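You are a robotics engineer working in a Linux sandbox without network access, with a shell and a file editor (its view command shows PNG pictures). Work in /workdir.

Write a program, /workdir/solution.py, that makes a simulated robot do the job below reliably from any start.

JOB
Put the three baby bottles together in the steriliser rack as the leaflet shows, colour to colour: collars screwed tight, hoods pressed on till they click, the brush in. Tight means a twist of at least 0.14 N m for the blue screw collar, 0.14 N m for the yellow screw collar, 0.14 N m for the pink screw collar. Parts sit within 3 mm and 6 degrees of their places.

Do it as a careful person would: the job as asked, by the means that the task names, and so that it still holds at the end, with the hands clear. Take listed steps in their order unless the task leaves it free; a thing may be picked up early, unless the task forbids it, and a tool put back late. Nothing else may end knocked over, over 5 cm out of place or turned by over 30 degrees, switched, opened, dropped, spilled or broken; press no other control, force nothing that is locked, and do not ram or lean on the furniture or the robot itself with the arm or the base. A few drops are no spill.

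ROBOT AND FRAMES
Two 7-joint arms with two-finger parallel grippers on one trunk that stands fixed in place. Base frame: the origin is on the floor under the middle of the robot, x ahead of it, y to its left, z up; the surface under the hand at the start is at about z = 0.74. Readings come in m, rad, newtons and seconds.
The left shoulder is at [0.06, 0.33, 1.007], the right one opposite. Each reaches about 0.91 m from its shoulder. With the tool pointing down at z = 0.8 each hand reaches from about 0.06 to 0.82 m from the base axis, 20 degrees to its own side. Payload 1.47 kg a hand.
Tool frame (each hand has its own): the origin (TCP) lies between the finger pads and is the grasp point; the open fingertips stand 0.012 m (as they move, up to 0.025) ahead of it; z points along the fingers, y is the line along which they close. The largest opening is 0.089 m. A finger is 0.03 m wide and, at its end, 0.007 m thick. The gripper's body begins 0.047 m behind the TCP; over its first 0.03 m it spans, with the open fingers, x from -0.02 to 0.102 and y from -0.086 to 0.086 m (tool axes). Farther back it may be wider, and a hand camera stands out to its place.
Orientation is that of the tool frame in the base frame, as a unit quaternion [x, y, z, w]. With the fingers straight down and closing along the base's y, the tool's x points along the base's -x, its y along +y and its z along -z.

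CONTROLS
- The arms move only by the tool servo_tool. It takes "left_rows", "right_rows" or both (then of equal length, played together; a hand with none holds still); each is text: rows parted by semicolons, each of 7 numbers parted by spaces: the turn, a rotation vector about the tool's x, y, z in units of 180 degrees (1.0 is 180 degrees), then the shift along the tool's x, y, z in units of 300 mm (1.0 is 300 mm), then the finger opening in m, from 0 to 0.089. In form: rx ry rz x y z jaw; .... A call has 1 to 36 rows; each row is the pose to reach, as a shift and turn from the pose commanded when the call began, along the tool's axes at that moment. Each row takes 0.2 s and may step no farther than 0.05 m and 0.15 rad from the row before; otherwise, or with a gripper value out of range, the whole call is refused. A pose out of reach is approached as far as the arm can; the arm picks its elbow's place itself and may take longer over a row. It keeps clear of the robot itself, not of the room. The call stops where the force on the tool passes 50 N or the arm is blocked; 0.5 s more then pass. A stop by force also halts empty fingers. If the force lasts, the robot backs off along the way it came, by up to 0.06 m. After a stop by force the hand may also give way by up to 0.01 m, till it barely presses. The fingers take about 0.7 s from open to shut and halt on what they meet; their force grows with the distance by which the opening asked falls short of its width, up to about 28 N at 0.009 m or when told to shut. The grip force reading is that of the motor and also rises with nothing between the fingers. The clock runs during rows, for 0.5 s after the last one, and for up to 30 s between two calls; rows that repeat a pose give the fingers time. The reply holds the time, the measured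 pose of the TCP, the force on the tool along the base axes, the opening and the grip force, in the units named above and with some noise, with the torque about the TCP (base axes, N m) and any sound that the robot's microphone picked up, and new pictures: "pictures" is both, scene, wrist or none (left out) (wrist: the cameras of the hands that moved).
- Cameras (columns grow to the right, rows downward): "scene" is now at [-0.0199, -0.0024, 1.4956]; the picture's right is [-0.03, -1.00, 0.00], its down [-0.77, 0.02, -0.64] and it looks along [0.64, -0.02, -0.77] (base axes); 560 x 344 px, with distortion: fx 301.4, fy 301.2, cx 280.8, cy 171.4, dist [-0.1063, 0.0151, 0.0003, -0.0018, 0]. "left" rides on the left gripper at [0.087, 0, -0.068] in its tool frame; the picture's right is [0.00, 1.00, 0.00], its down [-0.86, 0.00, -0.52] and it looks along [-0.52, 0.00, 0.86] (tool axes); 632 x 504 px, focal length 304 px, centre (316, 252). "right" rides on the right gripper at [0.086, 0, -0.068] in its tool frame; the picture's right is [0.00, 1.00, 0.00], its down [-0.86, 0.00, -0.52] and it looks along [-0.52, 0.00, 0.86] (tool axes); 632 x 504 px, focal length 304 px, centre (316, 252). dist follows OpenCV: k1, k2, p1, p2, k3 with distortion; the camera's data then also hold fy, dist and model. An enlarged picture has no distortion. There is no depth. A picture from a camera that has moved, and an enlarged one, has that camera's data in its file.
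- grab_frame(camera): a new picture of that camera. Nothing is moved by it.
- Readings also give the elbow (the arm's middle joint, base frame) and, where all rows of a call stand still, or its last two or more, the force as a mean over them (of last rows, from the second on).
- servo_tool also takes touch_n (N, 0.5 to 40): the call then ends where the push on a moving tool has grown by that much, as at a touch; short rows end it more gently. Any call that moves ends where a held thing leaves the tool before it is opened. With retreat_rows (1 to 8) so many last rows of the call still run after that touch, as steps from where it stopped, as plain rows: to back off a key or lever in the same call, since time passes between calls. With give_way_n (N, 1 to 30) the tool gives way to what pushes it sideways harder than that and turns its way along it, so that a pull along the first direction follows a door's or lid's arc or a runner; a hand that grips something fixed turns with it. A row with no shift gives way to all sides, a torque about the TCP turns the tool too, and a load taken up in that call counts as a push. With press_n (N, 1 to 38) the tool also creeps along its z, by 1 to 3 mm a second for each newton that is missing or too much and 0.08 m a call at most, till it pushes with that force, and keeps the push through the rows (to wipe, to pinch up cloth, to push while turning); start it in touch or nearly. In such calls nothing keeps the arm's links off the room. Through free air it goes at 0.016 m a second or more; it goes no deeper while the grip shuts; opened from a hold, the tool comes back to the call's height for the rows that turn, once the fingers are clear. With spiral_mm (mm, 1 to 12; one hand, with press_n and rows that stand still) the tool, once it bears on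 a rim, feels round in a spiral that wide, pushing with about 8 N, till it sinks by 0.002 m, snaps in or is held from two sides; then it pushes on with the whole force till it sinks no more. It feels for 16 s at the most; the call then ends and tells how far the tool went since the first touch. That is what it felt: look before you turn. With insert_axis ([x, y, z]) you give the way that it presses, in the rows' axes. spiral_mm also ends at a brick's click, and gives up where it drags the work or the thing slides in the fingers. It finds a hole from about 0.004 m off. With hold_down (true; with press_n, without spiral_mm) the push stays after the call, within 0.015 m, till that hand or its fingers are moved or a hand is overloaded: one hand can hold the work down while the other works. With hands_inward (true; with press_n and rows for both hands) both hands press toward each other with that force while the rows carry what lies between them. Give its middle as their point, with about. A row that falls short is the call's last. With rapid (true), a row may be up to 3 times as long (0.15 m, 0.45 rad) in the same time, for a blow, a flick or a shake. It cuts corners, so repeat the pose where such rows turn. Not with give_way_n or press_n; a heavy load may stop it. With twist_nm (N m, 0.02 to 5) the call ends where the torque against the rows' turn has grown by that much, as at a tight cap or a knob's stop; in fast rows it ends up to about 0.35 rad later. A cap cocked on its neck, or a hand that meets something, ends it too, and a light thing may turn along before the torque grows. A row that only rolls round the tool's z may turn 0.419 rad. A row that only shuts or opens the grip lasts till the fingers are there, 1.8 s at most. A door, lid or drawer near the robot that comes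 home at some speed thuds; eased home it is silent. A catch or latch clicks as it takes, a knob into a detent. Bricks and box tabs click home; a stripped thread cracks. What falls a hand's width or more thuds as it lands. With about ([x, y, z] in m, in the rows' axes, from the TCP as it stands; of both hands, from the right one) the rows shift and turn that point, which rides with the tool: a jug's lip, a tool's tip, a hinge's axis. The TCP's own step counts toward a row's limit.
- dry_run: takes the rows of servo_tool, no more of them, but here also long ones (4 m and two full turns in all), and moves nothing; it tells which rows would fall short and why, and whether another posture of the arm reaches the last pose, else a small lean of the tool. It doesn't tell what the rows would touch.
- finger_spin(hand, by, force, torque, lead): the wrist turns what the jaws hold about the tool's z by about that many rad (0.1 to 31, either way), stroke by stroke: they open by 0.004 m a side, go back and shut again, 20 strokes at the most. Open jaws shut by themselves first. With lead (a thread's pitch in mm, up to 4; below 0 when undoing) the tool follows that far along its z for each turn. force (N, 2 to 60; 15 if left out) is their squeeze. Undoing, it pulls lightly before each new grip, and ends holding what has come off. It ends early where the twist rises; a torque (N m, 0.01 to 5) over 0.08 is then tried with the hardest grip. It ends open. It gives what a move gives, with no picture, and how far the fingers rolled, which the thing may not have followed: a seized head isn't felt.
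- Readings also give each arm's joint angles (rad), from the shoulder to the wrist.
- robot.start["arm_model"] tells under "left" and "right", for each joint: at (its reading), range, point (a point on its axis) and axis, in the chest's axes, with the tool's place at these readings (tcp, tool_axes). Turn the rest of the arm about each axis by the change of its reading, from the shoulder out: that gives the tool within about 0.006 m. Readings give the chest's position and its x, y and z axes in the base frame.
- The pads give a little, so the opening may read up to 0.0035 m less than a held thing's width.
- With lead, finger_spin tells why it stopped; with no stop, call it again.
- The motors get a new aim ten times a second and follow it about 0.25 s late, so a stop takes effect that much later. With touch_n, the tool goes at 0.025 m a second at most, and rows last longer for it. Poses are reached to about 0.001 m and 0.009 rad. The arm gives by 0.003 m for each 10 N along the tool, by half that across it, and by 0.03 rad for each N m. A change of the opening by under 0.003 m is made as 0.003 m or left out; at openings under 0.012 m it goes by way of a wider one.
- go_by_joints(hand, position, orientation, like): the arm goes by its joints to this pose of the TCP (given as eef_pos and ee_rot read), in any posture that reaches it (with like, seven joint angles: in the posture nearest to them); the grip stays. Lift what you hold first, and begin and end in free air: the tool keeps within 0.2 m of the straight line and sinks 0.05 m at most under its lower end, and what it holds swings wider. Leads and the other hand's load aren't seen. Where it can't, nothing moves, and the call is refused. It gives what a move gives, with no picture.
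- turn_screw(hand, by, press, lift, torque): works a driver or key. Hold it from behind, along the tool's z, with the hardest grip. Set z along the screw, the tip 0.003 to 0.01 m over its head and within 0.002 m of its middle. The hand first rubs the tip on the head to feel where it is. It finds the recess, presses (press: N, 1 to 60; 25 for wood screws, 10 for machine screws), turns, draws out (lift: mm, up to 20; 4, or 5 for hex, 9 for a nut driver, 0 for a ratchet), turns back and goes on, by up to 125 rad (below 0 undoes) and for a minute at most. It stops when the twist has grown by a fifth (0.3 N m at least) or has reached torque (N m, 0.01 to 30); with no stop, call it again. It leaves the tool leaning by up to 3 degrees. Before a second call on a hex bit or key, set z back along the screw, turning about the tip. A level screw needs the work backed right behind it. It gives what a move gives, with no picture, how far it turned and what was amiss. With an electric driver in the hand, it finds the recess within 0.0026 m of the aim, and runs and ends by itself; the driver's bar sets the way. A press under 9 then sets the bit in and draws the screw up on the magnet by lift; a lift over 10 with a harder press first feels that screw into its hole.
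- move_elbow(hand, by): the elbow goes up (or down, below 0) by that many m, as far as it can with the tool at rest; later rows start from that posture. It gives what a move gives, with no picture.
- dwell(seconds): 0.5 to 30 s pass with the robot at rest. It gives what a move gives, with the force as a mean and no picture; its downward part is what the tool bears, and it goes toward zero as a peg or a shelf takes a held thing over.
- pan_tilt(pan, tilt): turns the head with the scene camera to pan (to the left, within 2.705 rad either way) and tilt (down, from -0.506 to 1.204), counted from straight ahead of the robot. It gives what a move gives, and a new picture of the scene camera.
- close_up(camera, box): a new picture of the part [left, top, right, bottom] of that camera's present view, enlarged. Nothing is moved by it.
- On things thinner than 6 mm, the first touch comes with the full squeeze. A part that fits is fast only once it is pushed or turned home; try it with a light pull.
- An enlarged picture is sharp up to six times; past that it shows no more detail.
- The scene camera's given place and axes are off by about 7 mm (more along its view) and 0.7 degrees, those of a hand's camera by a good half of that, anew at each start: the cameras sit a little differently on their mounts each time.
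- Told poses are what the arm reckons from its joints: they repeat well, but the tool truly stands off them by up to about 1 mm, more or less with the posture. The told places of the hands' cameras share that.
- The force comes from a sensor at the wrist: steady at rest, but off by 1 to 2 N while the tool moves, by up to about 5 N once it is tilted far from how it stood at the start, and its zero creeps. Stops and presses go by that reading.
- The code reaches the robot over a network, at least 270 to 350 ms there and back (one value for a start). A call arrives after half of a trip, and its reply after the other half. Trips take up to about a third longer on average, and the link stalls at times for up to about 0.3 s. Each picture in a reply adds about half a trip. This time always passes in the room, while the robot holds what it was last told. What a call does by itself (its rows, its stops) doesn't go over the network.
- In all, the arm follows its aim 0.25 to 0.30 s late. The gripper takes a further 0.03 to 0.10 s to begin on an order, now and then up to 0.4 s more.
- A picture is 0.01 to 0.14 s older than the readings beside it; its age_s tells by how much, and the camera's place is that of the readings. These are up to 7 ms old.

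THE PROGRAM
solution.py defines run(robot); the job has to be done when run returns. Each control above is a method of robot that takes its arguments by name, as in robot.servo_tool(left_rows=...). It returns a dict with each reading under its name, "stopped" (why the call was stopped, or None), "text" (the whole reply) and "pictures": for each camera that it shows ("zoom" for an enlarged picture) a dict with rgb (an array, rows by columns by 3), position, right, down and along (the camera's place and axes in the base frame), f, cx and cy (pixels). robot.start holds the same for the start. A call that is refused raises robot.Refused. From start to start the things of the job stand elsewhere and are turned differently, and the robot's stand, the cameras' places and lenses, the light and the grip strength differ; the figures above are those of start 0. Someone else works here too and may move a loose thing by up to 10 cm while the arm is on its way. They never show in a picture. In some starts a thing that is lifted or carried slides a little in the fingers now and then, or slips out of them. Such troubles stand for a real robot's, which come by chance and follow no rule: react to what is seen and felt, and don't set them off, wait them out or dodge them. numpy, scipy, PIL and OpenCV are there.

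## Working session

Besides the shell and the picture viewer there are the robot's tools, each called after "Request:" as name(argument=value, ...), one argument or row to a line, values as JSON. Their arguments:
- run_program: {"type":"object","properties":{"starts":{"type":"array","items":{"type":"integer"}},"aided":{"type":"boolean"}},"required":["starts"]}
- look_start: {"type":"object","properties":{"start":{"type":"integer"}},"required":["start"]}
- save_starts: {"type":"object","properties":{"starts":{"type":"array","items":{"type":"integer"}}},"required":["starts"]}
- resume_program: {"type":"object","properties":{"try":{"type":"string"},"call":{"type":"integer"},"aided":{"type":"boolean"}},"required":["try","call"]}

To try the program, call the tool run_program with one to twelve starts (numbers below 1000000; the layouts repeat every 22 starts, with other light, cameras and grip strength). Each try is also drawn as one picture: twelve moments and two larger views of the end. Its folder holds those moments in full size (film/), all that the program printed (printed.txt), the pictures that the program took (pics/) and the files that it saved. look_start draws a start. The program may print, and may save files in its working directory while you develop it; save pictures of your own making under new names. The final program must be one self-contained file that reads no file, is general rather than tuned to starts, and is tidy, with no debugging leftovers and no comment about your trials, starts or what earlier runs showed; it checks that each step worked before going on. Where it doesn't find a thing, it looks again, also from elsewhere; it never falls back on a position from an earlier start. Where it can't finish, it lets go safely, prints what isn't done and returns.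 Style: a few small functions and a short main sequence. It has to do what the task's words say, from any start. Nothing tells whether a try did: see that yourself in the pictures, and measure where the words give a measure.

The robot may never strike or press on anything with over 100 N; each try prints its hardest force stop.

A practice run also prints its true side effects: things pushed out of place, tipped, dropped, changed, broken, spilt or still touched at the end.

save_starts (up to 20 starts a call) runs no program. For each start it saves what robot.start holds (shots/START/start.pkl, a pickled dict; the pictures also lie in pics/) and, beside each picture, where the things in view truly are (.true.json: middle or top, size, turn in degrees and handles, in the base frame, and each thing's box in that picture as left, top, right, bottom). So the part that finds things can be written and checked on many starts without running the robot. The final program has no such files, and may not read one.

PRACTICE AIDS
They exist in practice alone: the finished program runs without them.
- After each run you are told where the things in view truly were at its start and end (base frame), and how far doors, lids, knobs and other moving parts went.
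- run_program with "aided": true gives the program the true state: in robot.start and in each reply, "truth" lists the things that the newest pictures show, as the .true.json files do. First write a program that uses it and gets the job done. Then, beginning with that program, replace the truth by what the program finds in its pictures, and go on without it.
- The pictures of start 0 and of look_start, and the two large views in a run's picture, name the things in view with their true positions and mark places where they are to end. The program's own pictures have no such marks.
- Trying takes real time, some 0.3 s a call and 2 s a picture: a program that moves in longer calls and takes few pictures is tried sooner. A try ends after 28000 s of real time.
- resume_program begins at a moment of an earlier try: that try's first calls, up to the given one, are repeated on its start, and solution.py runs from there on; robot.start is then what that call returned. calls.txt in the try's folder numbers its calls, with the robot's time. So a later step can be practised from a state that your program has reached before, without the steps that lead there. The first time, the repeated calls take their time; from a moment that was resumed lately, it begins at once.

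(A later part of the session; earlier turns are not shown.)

```bash
cd /workdir; cat src/f_steps.py
```

```text
# ---------------------------------------------------------------- moving and looking

TOUCH = 6  # the force that ends a guarded move
# Where the left and the right hand look from in a survey: x, y, z, yaw and pitch.
STATIONS = [((.55, .24, 1.03, -90, 0), (.55, -.14, 1.03, 90, 0)), ((.62, .45, 1., 0, 30), (.58, -.06, 1., 0, 30)),
            ((.6, .18, 1., 0, 30), (.63, -.34, 1., 0, 30)), ((.56, .08, 1.07, 0, 5), (.55, -.36, 1.03, 0, 10)),
            ((.46, .36, 1., 0, 10), (.46, -.24, 1., 0, 10)), ((.47, .24, 1.02, -15, 37), (.47, -.12, 1.02, 15, 37))]
SHIFTS = np.array([[0, 0, 0], [-.04, .04, .03], [.02, -.05, .05], [-.08, 0, .08]])


def survey(scene, rig, attempt, views=()):
    """Looks the table over with both hands, from other places at each attempt."""
    views, shift = list(views), SHIFTS[attempt % len(SHIFTS)]
    for hand in rig.hands:
        hand.jaw = WIDE
    for station in STATIONS:
        goals = [pointing(place[:3] + shift, *place[3:]) for place in station]
        rig.play({hand: hand.beeline(goal) for hand, goal in zip(rig.hands, goals)}, look=True)
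        views += [hand.view() for hand in rig.hands]
    if not scene.update(views):
        raise Trouble('the rack is not to be seen')
    for hand in rig.hands:
        hand.rest[1, 3] = np.clip(scene.board[1, 3] + .41 * hand.side, -.52, .52)


def travel(scene, hand, goal, posture, look=False):
    """Takes the hand over all that stands between to the goal, in a posture like the given one.

    Where the arm will not go by its joints, as with some loads, the tool is led along the same path.
    """
    if not close(hand.aim, goal, .08, .2):
        poses, postures = plan_swings(scene, hand, goal, posture)
        if not close(hand.aim, poses[0], .001, .01):
            hand.move(poses[0])
        by_joints = True
        for start, end, pose in zip(postures, postures[1:], poses[1:]):
            if not (by_joints := by_joints and hand.swing(pose, end)):
                hand.move(*hand.route(start, end, pose))
    if look or not close(hand.aim, goal, .002, .02):
        hand.move(goal, look=look)
    if not close(hand.pose, goal, .01, .08):
        raise Trouble(f'the {hand.name} hand falls short')


def park(scene, hand):
    if not close(hand.aim, hand.rest, .02, .2):
        travel(scene, hand, hand.rest, hand.posture(hand.rest))


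def creep(hand, *goals, look=False):
    """Moves slowly where nothing should be touched."""
    if hand.move(*goals, look=look, touch_n=TOUCH):
        raise Trouble(f'something is in the way of the {hand.name} hand')


def view_of(scene, hand):
    """The hand's newest picture, with all that may hide something in it."""
    view = hand.view().among(scene.things()[1], hand.pose[:3, 3])
    view.screens.append((hand.other.pose, gripper_boxes(hand.other.width)))
    if hand.held:
        view.things.append(hand.held.at(view.tool @ hand.held.pose))
    return view


def sight(parts, views, doubt, unseen=0):
    """The motion that takes the parts to where the views show them; the last view must not speak against it.

    unseen is the agreement that counts if next to nothing of them is in sight.
    """
    motion = track(parts, views, doubt)[1]
    found = [part.at(motion @ part.pose) for part in parts]
    if min(agreement(found, views, unseen), agreement(found, views[-1:], 1)) < LIKELY:
        raise Trouble(f'the {parts[0].name} is not where it was')
    return motion


def measure(hand, doubt=HELD):
    """Finds how the carried part sits in the fingers, which squash it if it is soft, and whether it has slipped."""
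    view, squash = hand.view(), hand.width / hand.span
    if squash < .5:
        hand.held = None
        raise Trouble(f'the {hand.origin.name} has slipped out')
    shaped = view.tool @ np.diag([1, squash if hand.held.kind in SOFT else 1, 1, 1])
    guesses = [(LIKELY, hand.held.pose), (agreement([hand.held.at(shaped @ hand.held.pose)], [view]), hand.held.pose)]
    for each, tilt, penalty in (doubt, 0, 0), (SLIPPED, 0, .05), (SLIPPED, -.2, .06), (SLIPPED, .2, .06):
        pose = frame(turn(Y * tilt)) @ hand.held.pose
        score, motion = track([hand.held.at(shaped @ pose)], [view], each, view.tool)
        guesses.append((score - penalty, inv(view.tool) @ motion @ view.tool @ pose))
    hand.held = hand.held.at(best(guesses)[0][1])


# ---------------------------------------------------------------- taking and putting

# How far over their seats these parts may stop when held by their wide ends; they drop in when let go.
SHORT = {'vent': .02, 'teat': .017}
NUDGES = .0015 * np.array([0 * X, X, -X, Y, -Y])


def reach(scene, way, part, doubt):
    """Brings the fingers to the part, steering by two looks at it, and returns the part as it was seen."""
    hand, grasp, views = way.hand, inv(part.pose) @ way.tool, []
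    scene.tried.append(way.tool)
    hand.span, hand.jaw = way.grasp.width, way.grasp.width and way.grasp.width + 2 * GAP
    above, aside = hover(way.tool), way.tool[:3, 1] * .085
    aside *= np.sign(aside @ (hand.shoulder - above[:3, 3])) * part.end_on((above @ CAMERA)[:3, 3])
    travel(scene, hand, moved(above, aside), way.joints, look=True)
    views.append(view_of(scene, hand))
    part = part.at(sight([part], views, doubt) @ part.pose)
    if aside.any():
        hand.move(hover(part.pose @ grasp))
    hand.engaged = True
    creep(hand, backed(part.pose @ grasp, .045), look=True)
    views.append(view_of(scene, hand))
    part = scene.settled(part.at(sight([part], views, doubt) @ part.pose), views[-1].eye)
    touched = hand.move(backed(part.pose @ grasp, .04), part.pose @ grasp, touch_n=TOUCH)
    if not close(hand.pose, part.pose @ grasp, .005, .1):
        raise Trouble(f'the fingers cannot get at the {part.name}')
    if touched:
        hand.move(backed(hand.aim, .002))
    return part


def grab(scene, way, part, doubt):
    """Closes the fingers on the part and returns it in the tool frame."""
    hand, part = way.hand, reach(scene, way, part, doubt)
    hand.grip(0)
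    if not .6 * hand.span < hand.width < hand.span + .004:
        raise Trouble(f'the fingers missed the {part.name}')
    return part.at(inv(hand.pose) @ part.pose)


def draw_back(hand):
    """Takes the fingers back and up, or straight up if the arm is too short for that, ending with a picture."""
    hand.held, hand.engaged, goal = None, False, hover(hand.aim)
    hand.move(goal, stride=.02, look=True)
    if not close(hand.pose, goal, .03, .3):
        hand.move(moved(hand.aim, UP * .08), stride=.02, look=True)


def let_go(hand):
    hand.grip(min(max(hand.span, hand.width) + 2 * GAP, WIDE))
    draw_back(hand)


def take(scene, way, part):
    hand = way.hand
    park(scene, hand.other)
    hand.held, hand.origin = grab(scene, way, part, STANDING if part.flat else RESTING), part
    scene.loose = [other for other in scene.loose if other is not part]
    hand.move(moved(hand.aim, UP * .05), stride=.02, look=True)
    measure(hand, HELD if part.flat else SLIPPED)


def holding(scene, hand, goal):
    """The best way to hold the carried part at the goal."""
    options = [Grasp(inv(spun(hand.held.pose, spin)), hand.span, 0) for spin in SPINS[:6] / 6]
    return feasible(cheapest(placings(scene, hand, goal, options)), goal)


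def aligned(tool, held, goal):
    """The tool pose nearest to this one that brings the carried part onto the goal's axis and foot."""
    axes = (tool @ held.pose)[:3, :3]
    return frame(turn(np.cross(axes[:, 2], goal[:3, 2])) @ axes, goal[:3, 3]) @ inv(held.pose)


def line_up(scene, way, seat, slot, rise):
    """Steers the carried part to just over the stack by two looks, and returns the tool pose for the seat."""
    hand, tool, views = way.hand, way.tool, []
    travel(scene, hand, moved(backed(tool, .045), UP * (rise + .03)), way.joints, look=True)
    for last in (False, True):
        measure(hand)
        views.append(view_of(scene, hand))
        scene.move_rack(sight(scene.landmarks(), views, STACKED, unseen=1))
        if seat.kind == 'teat':  # it has the least play, so it goes by its own vent
            scene.move_rack(fit(scene.stack(slot)[-1:], views, STACKED))
        if last and slot in SLOTS and agreement(scene.stack(slot)[-1:], views, 1) < GONE:
            raise Trouble(f'the {seat.name} has nothing to go onto')
        tool = aligned(tool, hand.held, scene.seat(seat.kind, slot).pose)
        creep(hand, moved(tool, UP * rise), look=not last)
    return tool


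def sink(hand, tool, held, twist):
    """Lowers the held part till it bears, twisting to and fro over the last stretch; tells how far short it stops."""
    goal, heights = tool @ held.pose, np.arange(twist, -.0041, -.0015) if twist else [-.004]
    swings = itertools.cycle(np.array([0, 1, 2, 1, 0, -1, -2, -1]) * (.135 if twist else 0))
    path = [moved(spun(goal, swing), UP * height) @ inv(held.pose) for height, swing in zip(heights, swings)]
    hand.move(*path, touch_n=TOUCH)
    return (hand.pose - tool)[2, 3]


def put(scene, hand, kind, slot):
    """Sets the carried part into its seat and lets go."""
    seat = scene.seat(kind, slot)
    way = holding(scene, hand, seat)
    scene.tried.append(way.tool)
    rise = max(part.top for part in scene.stack(slot)) - seat.pose[2, 3] + .01
    short = SHORT.get(kind, .004) if hand.span > .02 else .004
    for nudge in NUDGES:
        tool = line_up(scene, way, seat, slot, rise)
        if sink(hand, moved(tool, nudge), hand.held, TWISTS.get(kind, 0)) < short:
            scene.done.add((kind, slot))
            return let_go(hand)
        hand.move(moved(hand.aim, UP * (rise - (hand.aim - tool)[2, 3])), stride=.01)
    raise Trouble(f'the {seat.name} does not go in')


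def set_down(scene, hand, goal):
    """Lowers the carried part onto the table at the goal, or else on a free place, and lets go."""
    for goal in itertools.chain([] if scene.slot_under(goal.middle) else [goal], resting_places(scene, goal)):
        with contextlib.suppress(Trouble):
            way = holding(scene, hand, goal)
            travel(scene, hand, moved(way.tool, UP * .05), way.joints)
            break
    if hand.held:
        hand.move(moved(hand.aim, -UP * (scene.gap(hand.held.at(hand.aim @ hand.held.pose)) + .004)), touch_n=TOUCH)
        scene.loose.append(hand.held.at(hand.pose @ hand.held.pose))
    let_go(hand)


def shift(scene, rig, part, seat=None):
    """Moves a loose part, if it can, to a free place from where it can go to the seat; the job then starts anew."""
    way, goal = plan_shift(scene, rig, part, seat)
    if goal:
        take(scene, way, part)
        set_down(scene, way.hand, goal)
        raise Trouble(f'the {part.name} had to be moved first')


def make_room(scene, rig, plan, places, spare=None):
    """Moves aside a loose part near the places, not the spare one, that keeps plan(scene) from finding a good way."""
    near = sorted(scene.without([spare]).loose, key=lambda part: norm(part.middle - places, axis=1).min())[:4]
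    for count, part in enumerate(near, 1):
        if plan(scene.without(near[:count]))[0] < LAST_RESORT:
            return shift(scene, rig, part)


def from_above(scene, rig, part, holds):
    """The best way to come straight down on a seated part, once the other hand is parked."""
    rows = [ways(scene, hand, part, grasps(part, holds, [0]), twisting=True)[0] for hand in rig.hands]
    way = feasible(cheapest(sum(rows, [])), part)
    park(scene, way.hand.other)
    return way


def settle(scene, rig, slot):
    """Twists a vent home by its stem, since one that has dropped in may stick askew; returns the hand that did so."""
    vent = scene.seat('vent', slot)
    way = from_above(scene, rig, vent, SETTLING)
    held = grab(scene, way, vent, STACKED)
    sink(way.hand, way.hand.aim, held, .006)
    let_go(way.hand)
    return way.hand


def inspect(scene, hand, kind, slot):
    """Checks in the hand's newest picture that the job just done has left its part in place."""
    scene.check_stack(slot, [view_of(scene, hand)])
    if (kind, slot) not in scene.done:
        raise Trouble('the part does not sit in its place')


def feasible(way, part):
    if way.cost == np.inf:
        raise Trouble(f'there is no way to handle the {part.name}')
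    return way


# ---------------------------------------------------------------- the steps of the leaflet

TIGHT, MOST_TURNS = .22, 3.5  # the twist aimed at in N m, and more turns than a collar ever needs


def assemble(scene, rig, kind, slot):
    """Brings a loose part to its seat. If no one grasp will do, a part in the way or the part itself is moved first."""
    seat, snaps = scene.seat(kind, slot), rig.snaps
    parts = [part for part in scene.loose if part.name == seat.name]
    parts = [part for part in parts if scene.slot_under(part.middle) == slot] or parts
    if not parts:
        raise Trouble(f'no {seat.name} is to be seen')
    way, part = min(((plan_move(scene, rig, part, seat), part) for part in parts), key=lambda plan: plan[0].cost)
    if way.cost >= LAST_RESORT:
        make_room(scene, rig, lambda scene: plan_move(scene, rig, part, seat), [part.middle, seat.middle], part)
        shift(scene, rig, part, seat)
    hand = feasible(way, part).hand
    take(scene, way, part)
    put(scene, hand, kind, slot)
    if kind == 'vent' and hand.span > .02:
        hand = settle(scene, rig, slot)
    if kind == 'hood' and rig.snaps > snaps:
        scene.done.add(('pressing', slot))
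    inspect(scene, hand, kind, slot)


def threaded(tool, angle):
    """The pose of a tool that points down, once it has turned with a collar by the angle."""
    return moved(spun(tool, angle), -UP * PITCH * angle / (2 * np.pi))


def stroke(hand, angle):
    """Grips the collar and turns it by the angle at most; tells whether it got tight.

    A stop by twist turns the tool back a little, so the turn goes on in short plain steps once the collar resists.
    """
    start, zero, twist, careful = hand.aim, hand.read('moment')[2], 0, 0
    hand.grip(0)
    if abs(hand.width - hand.span) > .004:
        raise Trouble('the fingers missed the collar')
    while twist < TIGHT and (left := angle - rotvec(inv(start) @ hand.aim)[2]) > .03:
        if careful or twist > .06:
            hand.move(threaded(hand.aim, .07))
            twist, careful = hand.read('moment')[2] - zero, max(careful - 1, 0)
        else:
            careful = 2 * hand.move(threaded(hand.aim, left), swing=.13, twist_nm=.08)
    return twist >= TIGHT


def screw(scene, rig, slot):
    """Tightens a collar stroke by stroke while the other hand steadies the bottle."""
    bottle, collar = scene.seat('bottle', slot), scene.seat('collar', slot)
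    cost, hold, way, angle = plan_screwing(scene, rig, slot)
    if cost == np.inf:
        make_room(scene, rig, lambda scene: plan_screwing(scene, rig, slot), [bottle.middle - X * .1])
    hand = feasible(way if cost < np.inf else NO_WAY, collar).hand
    park(scene, hand)
    grab(scene, hold, bottle, STACKED)
    reach(scene, way, collar, STACKED)
    start = hand.aim
    for turned in np.arange(angle, MOST_TURNS * 2 * np.pi, angle):
        if stroke(hand, angle):
            break
        hand.grip(hand.span + 2 * GAP)
        hand.move(moved(start, -UP * min(THREAD, PITCH * turned / (2 * np.pi))))
    else:
        raise Trouble(f'the {collar.name} does not get tight')
    scene.done.add(('screwing', slot))
    let_go(hand)
    inspect(scene, hand, 'screwing', slot)
    park(scene, hand)
    let_go(hold.hand)


def press(scene, rig, slot):
    """Pushes a hood down with the shut fingers till it is heard to snap on."""
    hood, snaps = scene.seat('hood', slot), rig.snaps
    way = from_above(scene, rig, hood, PRESSING)
    reach(scene, way, hood, STACKED)
    for force in (24, 32):
        if rig.snaps == snaps:
            way.hand.move(way.hand.aim, wait=14, press_n=force)
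    draw_back(way.hand)
    if rig.snaps == snaps:
        raise Trouble(f'the {hood.name} does not click')
    scene.done.add(('pressing', slot))
    inspect(scene, way.hand, 'pressing', slot)


def withdraw(scene, rig):
    """Frees both hands, the empty and the upper one first, and parks them."""
    for hand in sorted(rig.hands, key=lambda hand: (bool(hand.held), -hand.aim[2, 3])):
        if hand.held:
            set_down(scene, hand, hand.origin)
        elif hand.engaged:
            let_go(hand)
        park(scene, hand)


def next_job(scene, failures):
    """The job to do now: of the leaflet's first unfinished step, the one that has failed least."""
    left = [job for job in JOBS if job not in scene.done]
    return min((job for job in left if job[0] == left[0][0]), key=failures.count, default=None)


def perform(scene, rig, kind, slot):
    if kind == 'screwing':
        screw(scene, rig, slot)
    elif kind == 'pressing':
        press(scene, rig, slot)
    else:
        assemble(scene, rig, kind, slot)


def run(robot):
    """Does the jobs in turn. The table is surveyed at first, after each trouble, and at last to check the work."""
    rig, scene, failures = Rig(robot), Scene(), []
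    views = [hand.view() for hand in rig.hands]
    for attempt in range(20):
        job = next_job(scene, failures)
        if failures.count(job) == 5:
            break
        try:
            if scene.rack is not None:
                withdraw(scene, rig)
            survey(scene, rig, attempt, [] if attempt else views)
            if not next_job(scene, failures):
                break
            while job := next_job(scene, failures):
                perform(scene, rig, *job)
                scene.tried.clear()
        except (Trouble, robot.Refused) as trouble:
            print(f'Looking again: {trouble}.')
            failures.append(job)
    if scene.rack is not None:
        with contextlib.suppress(Trouble, robot.Refused):
            withdraw(scene, rig)
    left = [f'{kind} ({slot})' for kind, slot in JOBS if (kind, slot) not in scene.done]
    print('Not done: ' + ', '.join(left) if left else 'All done.')
```

```bash
cd /workdir; cat src/a_base.py src/d_arms.py
```

```text
"""Puts three baby bottles together in the steriliser rack, in the order of the leaflet.

The hand cameras find every part by fitting its outline. Each part is taken with a grasp that clears its
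neighbours and lets it be set down upright, is measured again in the fingers, and is twisted gently into place.
Lengths are in metres and angles in radians unless noted; a pose is a 4 x 4 matrix in the base frame.
"""
import contextlib
import copy
import itertools
from collections import namedtuple

import cv2
import numpy as np
from scipy.optimize import least_squares
from scipy.spatial import KDTree
from scipy.spatial.transform import Rotation

# ---------------------------------------------------------------- geometry

X, Y, UP = np.eye(3)
inv, norm = np.linalg.inv, np.linalg.norm


def frame(R=np.eye(3), p=(0, 0, 0)):
    T = np.eye(4)
    T[:3, :3], T[:3, 3] = R, p
    return T


def turn(rotvec):
    return Rotation.from_rotvec(rotvec).as_matrix()


def rotvec(T):
    return Rotation.from_matrix(T[..., :3, :3]).as_rotvec()


def carry(T, points):
    return np.asarray(points) @ T[:3, :3].T + T[:3, 3]


def moved(T, shift):
    return frame(T[:3, :3], T[:3, 3] + shift)


def spun(T, angle):
    """The pose turned about its own z."""
    return T @ frame(turn(UP * angle))


def stance(p, tilt=0., heading=0.):
    """A pose at p whose z leans from the vertical by tilt, toward heading."""
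    return frame(turn(UP * heading) @ turn(Y * tilt), p)


def pointing(p, yaw=0., pitch=0.):
    """A tool pose at p that points down with the camera ahead, pitched forward and then yawed by so many degrees."""
    return stance(p, np.radians(-pitch), np.radians(yaw)) @ frame(np.diag([1, -1, -1]))


def backed(T, distance):
    return moved(T, -T[:3, 2] * distance)


def lean(T):
    return np.arccos(np.clip(T[..., 2, 2], -1, 1))


def balls(points, radius):
    return np.c_[points, np.full(len(points), radius)]


def corners(boxes):
    return np.array([corner for box in boxes for corner in itertools.product(*box.T)])


def wireframe(boxes, step=.006):
    """Points along the edges of boxes, each given as its low and its high corner."""
    lines = [np.linspace(a, b, int(norm(b - a) / step) + 2)
             for box in boxes for a, b in itertools.combinations(corners([box]), 2) if (a != b).sum() == 1]
    return np.vstack(lines)


# ---------------------------------------------------------------- the things

class Shape:
    """A solid of revolution about z, from its outline as (height, radius) in mm.

    A third entry marks the stretch that starts there as clear or white, and so not to be seen by its colour.
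    A translucent solid has tints: the places in the outline from which on its colour is deeper.
    """

    def __init__(self, *outline, tints=()):
        self.layers = [self] + [Shape((outline[i][0], 0), *outline[i:]) for i in tints]
        profile, looks = [], []
        for a, b in zip(outline, outline[1:]):
            n = int(np.hypot(b[0] - a[0], b[1] - a[1]) / 7) + 1
            profile += list(np.linspace(a[:2], b[:2], n, endpoint=False))
            looks += [(a[2:] == (), a[2:] == ('white',))] * n
        profile = np.array(profile + [outline[-1][:2]]) / 1000
        angles = np.arange(40) * np.pi / 20
        self.coloured, self.white = np.transpose(looks)
        self.height, self.radius = profile.max(0)
        self.mesh = self.revolve(profile, angles)
        self.faces = self.revolve((profile[1:] + profile[:-1]) / 2, angles + np.pi / 40)
        self.normals = self.revolve(np.diff(profile, axis=0)[:, ::-1] * [-1, 1], angles + np.pi / 40)
        self.points = self.mesh[:, ::2].reshape(-1, 3)
        self.prisms = np.array([[[*[-max(r, s)] * 4, low], [*[max(r, s)] * 4, high]]
                                for (low, r), (high, s) in zip(profile, profile[1:]) if high > low])

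    @staticmethod
    def revolve(profile, angles):
        z, r = profile[:, :1], profile[:, 1:]
        return np.stack([r * np.cos(angles), r * np.sin(angles), z + 0 * angles], -1)


SHAPES = {
    'brush': Shape((0, 0), (0, 14), (16, 14), (25, 8, 'white'), (76, 8, 'white'), (76, 11, 'white'),
                   (112, 11, 'white'), (112, 0)),
    'bottle': Shape((0, 0, 'clear'), (0, 26, 'clear'), (5, 27.6), (30.7, 27.6, 'clear'), (66.7, 27.6),
                    (86.2, 27.6, 'clear'), (96, 20, 'clear'), (112, 20, 'clear'), (112, 17)),
    'vent': Shape((0, 0), (0, 2.5), (3, 4), (46, 4), (55, 17), (58.5, 17), (58.5, 20.3), (62.3, 20.3), (62.3, 8.8),
                  (73.5, 8.8), (75, 7.3), (75, 0)),
    'teat': Shape((0, 0), (0, 19), (1.5, 20), (4, 19), (4, 14.8), (14.4, 14.8), (19.4, 14.2), (24.9, 10.7), (29.5, 5.7),
                  (39.5, 5.7), (42, 3), (42, 0)),
    'collar': Shape((0, 21.6), (0, 26.3), (22, 26.7), (23, 25.7), (23, 21.5), (29, 21.5), (29, 16.3), (21, 16.3),
                    (21, 21.6), (0, 21.6)),
    'hood': Shape((0, 0), (0, 24.7), (25, 25.1), (39.7, 18.4), (43, 9), (43, 0), tints=(2, 3)),
    'ring': Shape((0, 28.3), (0, 32), (28, 32), (28, 28.3), (0, 28.3)),
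    'socket': Shape((0, 18), (18, 18), (18, 15)),
    'peg': Shape((0, 9), (45, 9), (45, 0)),
}
SHAPES['ring'].prisms[:, 1, -1] += .01  # a seated bottle's lower band looks like its ring, so it counts as hidden
# The ways each kind comes to rest: its tilt in degrees, and where its colour shows most (off the axis, height).
RESTS = {'brush': [(0, 0, .01), (88, 0, .01)],
         'bottle': [(0, .012, .018), (180, .012, .076), (90, 0, .025), (90, 0, .045), (90, 0, .07)],
         'vent': [(0, 0, .058), (74, 0, .055), (140, 0, .058)],
         'teat': [(0, 0, .013), (25, 0, .013), (111, 0, .013)],
         'collar': [(0, 0, .014), (180, 0, .014), (25, 0, .014), (90, 0, .014), (155, 0, .014)],
         'hood': [(0, 0, .019), (180, 0, .019), (25, 0, .019), (90, 0, .019)]}
# Lowest and highest hue in degrees, and least saturation.
HUES = {'pink': (-38, 2, .25), 'orange': (25, 39.5, .36), 'yellow': (39.5, 60, .38), 'green': (115, 168, .1),
        'teal': (166, 194, .27), 'blue': (198, 230, .32)}
TABLE, BOARD_TOP, RACK_TOP = .74, .752, .76
BOARD, PLATE = np.array([.16, .4]), np.array([.0625, .135])  # half sizes
PEGS, WALL = [[-.105, y, 0] for y in (.201, .273, .345)], .6  # from the board's middle
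SOCKET = np.array([.06, -.0475, 0])  # from the rack's middle ring, like the slots
SLOTS = {'pink': -.095, 'yellow': 0., 'blue': .095}
PLACES = [*SLOTS, 'socket']
OWN_COLOURS = {'brush': 'teal', 'vent': 'teal', 'teat': 'orange'}
# The leaflet's steps, and the height of each part's foot over the rack's plate once a step is done.
STEPS = ['bottle', 'vent', 'teat', 'collar', 'screwing', 'hood', 'pressing']
JOBS = [('brush', 'socket'), *itertools.product(STEPS, ['yellow', 'pink', 'blue'])]
SEATS = {'brush': 0, 'bottle': 0, 'vent': .0535, 'teat': .116, 'collar': .1055, 'hood': .1235}
SOFT = ('teat', 'hood')
FASTENINGS = {'collar': 'screwing', 'hood': 'pressing'}
THREAD, PITCH = .006, .003


class Part(namedtuple('Part', 'kind colour pose')):
    """A thing with the pose of its foot."""

    @property
    def shape(self):
        return SHAPES[self.kind]

    @property
    def middle(self):
        return carry(self.pose, UP * self.shape.height / 2)

    @property
    def points(self):
        return carry(self.pose, self.shape.points)

    @property
    def top(self):
        return self.points[:, 2].max()

    @property
    def name(self):
        return self.kind if self.kind in OWN_COLOURS else f'{self.colour} {self.kind}'

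    @property
    def flat(self):
        return np.sin(lean(self.pose)) < .01

    def at(self, pose):
        return self._replace(pose=pose)

    def end_on(self, eye, cone=.34):
        """Whether the part is one whose colours do not show from the eye, because that lies near its axis."""
        x, y, z = carry(inv(self.pose), eye)
        return not self.shape.coloured.all() and np.hypot(x, y) < cone * (z - self.shape.height / 2)


# ---------------------------------------------------------------- the gripper

CAMERA = frame(np.array([[0, 1, 0], [-.8555, 0, -.5178], [-.5178, 0, .8555]]).T, [.0865, 0, -.068])
LENS = frame(turn([-.0025, -.0008, .0012]), [.00012, .00005, -.00085])
FINGER_EDGES = np.array([[10, 0, 10.53, -10, 0, 10.53], [-14.22, -.12, 5, -14.22, -.12, -18],
                         [16, 6.72, 7, 16, 6.72, 0], [9, 12.89, -3, 9, 12.89, -18],
                         [14, 6, 11.41, 14, 2.5, 11.41]]) / 1000
WIDE = .089


def fingertip(width):
    """How far the fingertips stand ahead of the TCP at this opening."""
    return np.sqrt(.055 ** 2 - (width / 2 - .009) ** 2) - .03


def gripper_boxes(width, slack=0., inset=.008):
    """The gripper as boxes in the tool frame, the camera last.

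    slack adds what the fingers sweep as they close, and inset is the room left for the links that lean inward.
    """
    tip, inner, outer = fingertip(width), width / 2, width / 2 + slack
    knuckle = .049 + .037 * (2 * outer / WIDE) ** .8
    finger = np.array([[-.016, inner, tip - .042, .016, outer + .007, tip],
                       [-.009, inner, tip - .042, .009, outer + .013, tip - .008],
                       [-.017, max(0, inner - inset), -.05, .017, outer + .019, tip - .038],
                       [-.009, inner, -.085, .009, knuckle, tip - .05]])
    body = [[-.024, -.052, -.08, .024, .052, -.047], [-.037, -.052, -.19, .037, .052, -.08],
            [-.056, -.018, -.12, 0, .018, -.08], [.03, -.008, -.125, .075, .008, -.088],
            [.069, -.015, -.103, .109, .015, -.061]]
    return np.vstack([finger, finger[:, [0, 4, 2, 3, 1, 5]] * [1, -1, 1, 1, -1, 1], body]).reshape(-1, 2, 3)


# ---------------------------------------------------------------- the arms

class Trouble(Exception):
    """A step did not go as planned."""


WRIST = .25  # how far the wrist lies behind the TCP


def strain(joints):
    """How awkward postures are: twisted, stretched, folded, or with the wrist straight or bent backward."""
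    elbow, wrist = joints[..., 3], joints[..., 5]
    excess = 2 * np.maximum([1 - elbow, elbow - 2.5, .4 - np.abs(wrist)], 0).sum(0)
    possible = (np.abs(joints[..., 4::2]) < 2.4).all(-1) & (elbow > .62)
    return np.where(possible, joints ** 2 @ [0, 0, .3, 0, .08, 0, .08] + excess + .8 * (wrist < 0), np.inf)


class Arm:
    """The kinematics of one arm, for many postures at once."""

    def __init__(self, start, name):
        model, chest = start['arm_model'][name], frame(np.transpose(start['chest axes']), start['chest position'])
        self.zero, self.limits = np.array(model['at']), np.transpose(model['range'])
        self.pivots, axes = carry(chest, model['point']), model['axis'] @ chest[:3, :3].T
        self.axes = axes / norm(axes, axis=1, keepdims=True)
        self.tool = chest @ frame(Rotation.from_matrix(np.transpose(model['tool_axes'])).as_matrix(), model['tcp'])
        self.shoulder, self.side = self.pivots[0], np.sign(self.pivots[0, 1])

    def forward(self, joints):
        """The tool's poses, and a point on each joint's axis with its direction."""
        T, pivots, axes = np.tile(np.eye(4), (len(joints), 1, 1)), [], []
        for pivot, axis, angle in zip(self.pivots, self.axes, (joints - self.zero).T):
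            pivots.append(T[:, :3, :3] @ pivot + T[:, :3, 3])
            axes.append(T[:, :3, :3] @ axis)
            T[:, :3, :3] = T[:, :3, :3] @ turn(axis * angle[:, None])
            T[:, :3, 3] = pivots[-1] - T[:, :3, :3] @ pivot
        return T @ self.tool, np.stack(pivots, 1), np.stack(axes, 1)

    def approach(self, goals, joints):
        """Postures with the elbow up, sought from the given ones, and whether each reaches its goal."""
        free = np.ones((len(goals), 7), bool)
        for left in range(18, 0, -1):
            tools, pivots, axes = self.forward(joints)
            error = np.c_[4 * (goals - tools)[:, :3, 3], rotvec(goals[:, :3, :3] @ tools[:, :3, :3].transpose(0, 2, 1))]
            slopes = np.dstack([4 * np.cross(axes, tools[:, None, :3, 3] - pivots), axes]) * free[..., None]
            pull = -joints * np.eye(7)[2] * .3 * (left > 8)
            weights = np.linalg.solve(slopes.transpose(0, 2, 1) @ slopes + .003 * np.eye(6),
                                      (error - (slopes * pull[..., None]).sum(1))[..., None])
            step = pull + (slopes @ weights)[..., 0]
            joints = joints + step / np.maximum(1, 2 * np.abs(step).max(1, keepdims=True))
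            joints[:, 6] = (joints[:, 6] + np.pi) % (2 * np.pi) - np.pi
            within = np.clip(joints[:, :6], self.limits[0, :6] + .13, self.limits[1, :6] - .13)
            free[:, :6] &= (within == joints[:, :6]) | (left > 8)
            joints[:, :6] = within
        return joints, norm(error, axis=1) < .008

    def solve(self, goals):
        """The easiest posture for each goal and its strain, which is infinite where the goal is out of reach."""
        way = goals[:, :3, 3] - WRIST * goals[:, :3, 2] - self.shoulder
        turned = np.outer(np.arctan2(way[:, 1], way[:, 0]) * self.axes[0, 2], np.eye(7)[0])
        joints, reached = zip(*(self.approach(goals, turned + [0, .3, 0, 2, 0, wrist, 0]) for wrist in (1.2, -1.2)))
        strains = np.where(reached, strain(np.array(joints)), np.inf)
        return np.array(joints)[strains.argmin(0), np.arange(len(goals))], strains.min(0)

    def links(self, joints):
        """Balls (x, y, z, radius) that cover the arm from the shoulder to the wrist."""
        tools, pivots, axes = self.forward(joints)
        shoulder, elbow, wrist, flange = (pivots[:, i, None] for i in (1, 3, 5, 6))
        forearm = axes[:, 4, None] * (axes[:, 4, None] * (elbow - wrist)).sum(-1, keepdims=True)
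        centres = np.hstack([shoulder + (elbow - shoulder) * [[.33], [.67], [1]],
                             wrist + forearm * [[.8], [.6], [.4], [.2]], wrist + axes[:, 5, None] * [[-.035], [.035]],
                             flange - tools[:, None, :3, 2] * [[.04], [.085]]])
        return np.dstack([centres, 0 * centres[..., 0] + [.08, .08, .11, .1, .08, .075, .06, .055, .055, .05, .055]])

    def body(self, tool, joints, width):
        """Balls that cover the arm and its gripper."""
        return np.vstack([self.links(joints[None])[0], balls(carry(tool, wireframe(gripper_boxes(width), .01)), .002)])


def steps(start, goals, stride, swing):
    """Poses from start through the goals, no farther apart than stride and swing."""
    path = []
    for a, b in zip([start, *goals], goals):
        spin, shift = rotvec(inv(a) @ b), (b - a)[:3, 3]
        count = int(max(norm(shift) / stride, norm(spin) / swing)) + 1
        path += [moved(a @ frame(turn(spin * share)), shift * share) for share in np.arange(1, count + 1) / count]
    return path


def close(a, b, distance, angle):
    return norm((a - b)[:3, 3]) < distance and norm(rotvec(inv(a) @ b)) < angle


class Hand(Arm):
    """An arm with its gripper and camera.

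    aim and jaw are the commanded pose and opening, and engaged tells whether the fingers are down among the things.
    held is the carried part in the tool frame, span its width where it is gripped, and origin the part as it lay.
    """

    def __init__(self, rig, name):
        super().__init__(rig.state, name)
        self.rig, self.name, self.jaw, self.span, self.held, self.origin = rig, name, WIDE, 0, None, None
        self.aim, self.rest, self.engaged = self.pose, pointing([.3, .38 * self.side, 1.06]), False
        picture = rig.state['pictures'][name]
        self.mount, self.gains = find_mount(picture, self.width), white_balance(picture['rgb'])

    def read(self, key):
        return np.array(self.rig.state[f'{self.name}_{key}'])

    pose = property(lambda self: frame(Rotation.from_quat(self.read('ee_rot')).as_matrix(), self.read('eef_pos')))
    joints = property(lambda self: self.read('joint angles'))
    width = property(lambda self: float(self.read('grip_width')))
    other = property(lambda self: self.rig.hands[self is self.rig.hands[0]])

    def boxes(self):
        """The gripper and what it carries, as boxes in the tool frame."""
        load = [[self.held.points.min(0), self.held.points.max(0)]] if self.held else []
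        return np.array([*gripper_boxes(max(self.width, self.jaw)), *load])

    def posture(self, goal):
        return self.solve(goal[None])[0][0]

    def route(self, start, end, goal):
        """The poses that the tool passes on its way to the goal as the joints turn evenly from start to end."""
        path = self.forward(np.linspace(start, end, 21))[0]
        legs = inv(path[:-1]) @ path[1:]
        count = int(20 * max(norm(rotvec(legs), axis=1).max() / .135, norm(legs[:, :3, 3], axis=1).max() / .042)) + 2
        return [*self.forward(np.linspace(start, end, count))[0][1:-1], goal]

    def beeline(self, goal):
        """Poses on the straight line to the goal, turning the way that the joints allow."""
        path = np.array(self.route(self.joints, self.posture(goal), goal))
        path[:, :3, 3] = np.linspace(self.aim[:3, 3], goal[:3, 3], len(path) + 1)[1:]
        return path

    def rows(self, path):
        """The poses as rows for servo_tool."""
        rows = [[*rotvec(step) / np.pi, *step[:3, 3] / .3, self.jaw] for step in inv(self.aim) @ path]
        return ';'.join(' '.join(f'{number:.6f}' for number in row) for row in rows)

    def move(self, *goals, **options):
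        return self.rig.play({self: goals}, **options)

    def grip(self, jaw):
        self.jaw, aim = jaw, self.aim
        self.move(aim)
        self.aim = aim

    def swing(self, goal, posture):
        """Goes by the joints to the goal in this posture; tells whether the arm found a way."""
        try:
            self.rig.call('go_by_joints', hand=self.name, position=goal[:3, 3].tolist(), like=posture.tolist(),
                          orientation=Rotation.from_matrix(goal[:3, :3]).as_quat().tolist())
        except self.rig.robot.Refused:
            return False
        if stopped := self.arrive(goal):
            raise Trouble(stopped)
        return True

    def arrive(self, goal):
        """Takes note of how a move to the goal has ended, and returns why it was stopped, if it was.

        A hand that is shut on something fixed gives way to it, but is still commanded to the goal.
        """
        stopped, braced = self.rig.state['stopped'], self.engaged and not self.jaw and not self.held
        self.aim = goal if not stopped and (braced or close(self.pose, goal, .0012, .015)) else self.pose
        if stopped and 'left the tool' in stopped:
            self.held = None
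            raise Trouble(stopped)
        return stopped

    def view(self):
        """The picture that came with the last move."""
        return View(self.rig.state['pictures'][self.name], self.read('eef_pos'), self.width, self.mount, self.gains)


class Rig:
    """The robot with its two hands, its latest readings and the number of snaps that it has heard."""

    def __init__(self, robot):
        self.robot, self.state, self.snaps = robot, robot.start, 0
        self.hands = Hand(self, 'left'), Hand(self, 'right')

    def call(self, control, **arguments):
        self.state = getattr(self.robot, control)(**arguments)
        self.snaps += 'snap' in self.state['text'].partition('heard')[2]

    def play(self, goals, look=False, wait=0, stride=.048, swing=.148, **limits):
        """Takes each hand through its goals. Tells whether a limit stopped it; any other stop is a trouble."""
        paths = {hand: steps(hand.aim, poses, stride, swing) for hand, poses in goals.items()}
        count = max(map(len, paths.values())) + wait + look
        paths = {hand: np.array(path + path[-1:] * (count - len(path))) for hand, path in paths.items()}
        while count:
            turned = np.max([norm(rotvec(inv(hand.aim) @ path), axis=1) for hand, path in paths.items()], 0)
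            n = min(36, count, *np.flatnonzero(turned > 3))
            rows = {f'{hand.name}_rows': hand.rows(path[:n]) for hand, path in paths.items()}
            self.call('servo_tool', pictures='wrist' if look and n == count else 'none', **rows, **limits)
            stopped = [hand.arrive(path[n - 1]) for hand, path in paths.items()][0]
            if stopped and not limits:
                raise Trouble(stopped)
            if stopped or any(not close(hand.aim, path[n - 1], .03, .3) for hand, path in paths.items()):
                return bool(stopped)
            paths, count = {hand: path[n:] for hand, path in paths.items()}, count - n
        return False
```

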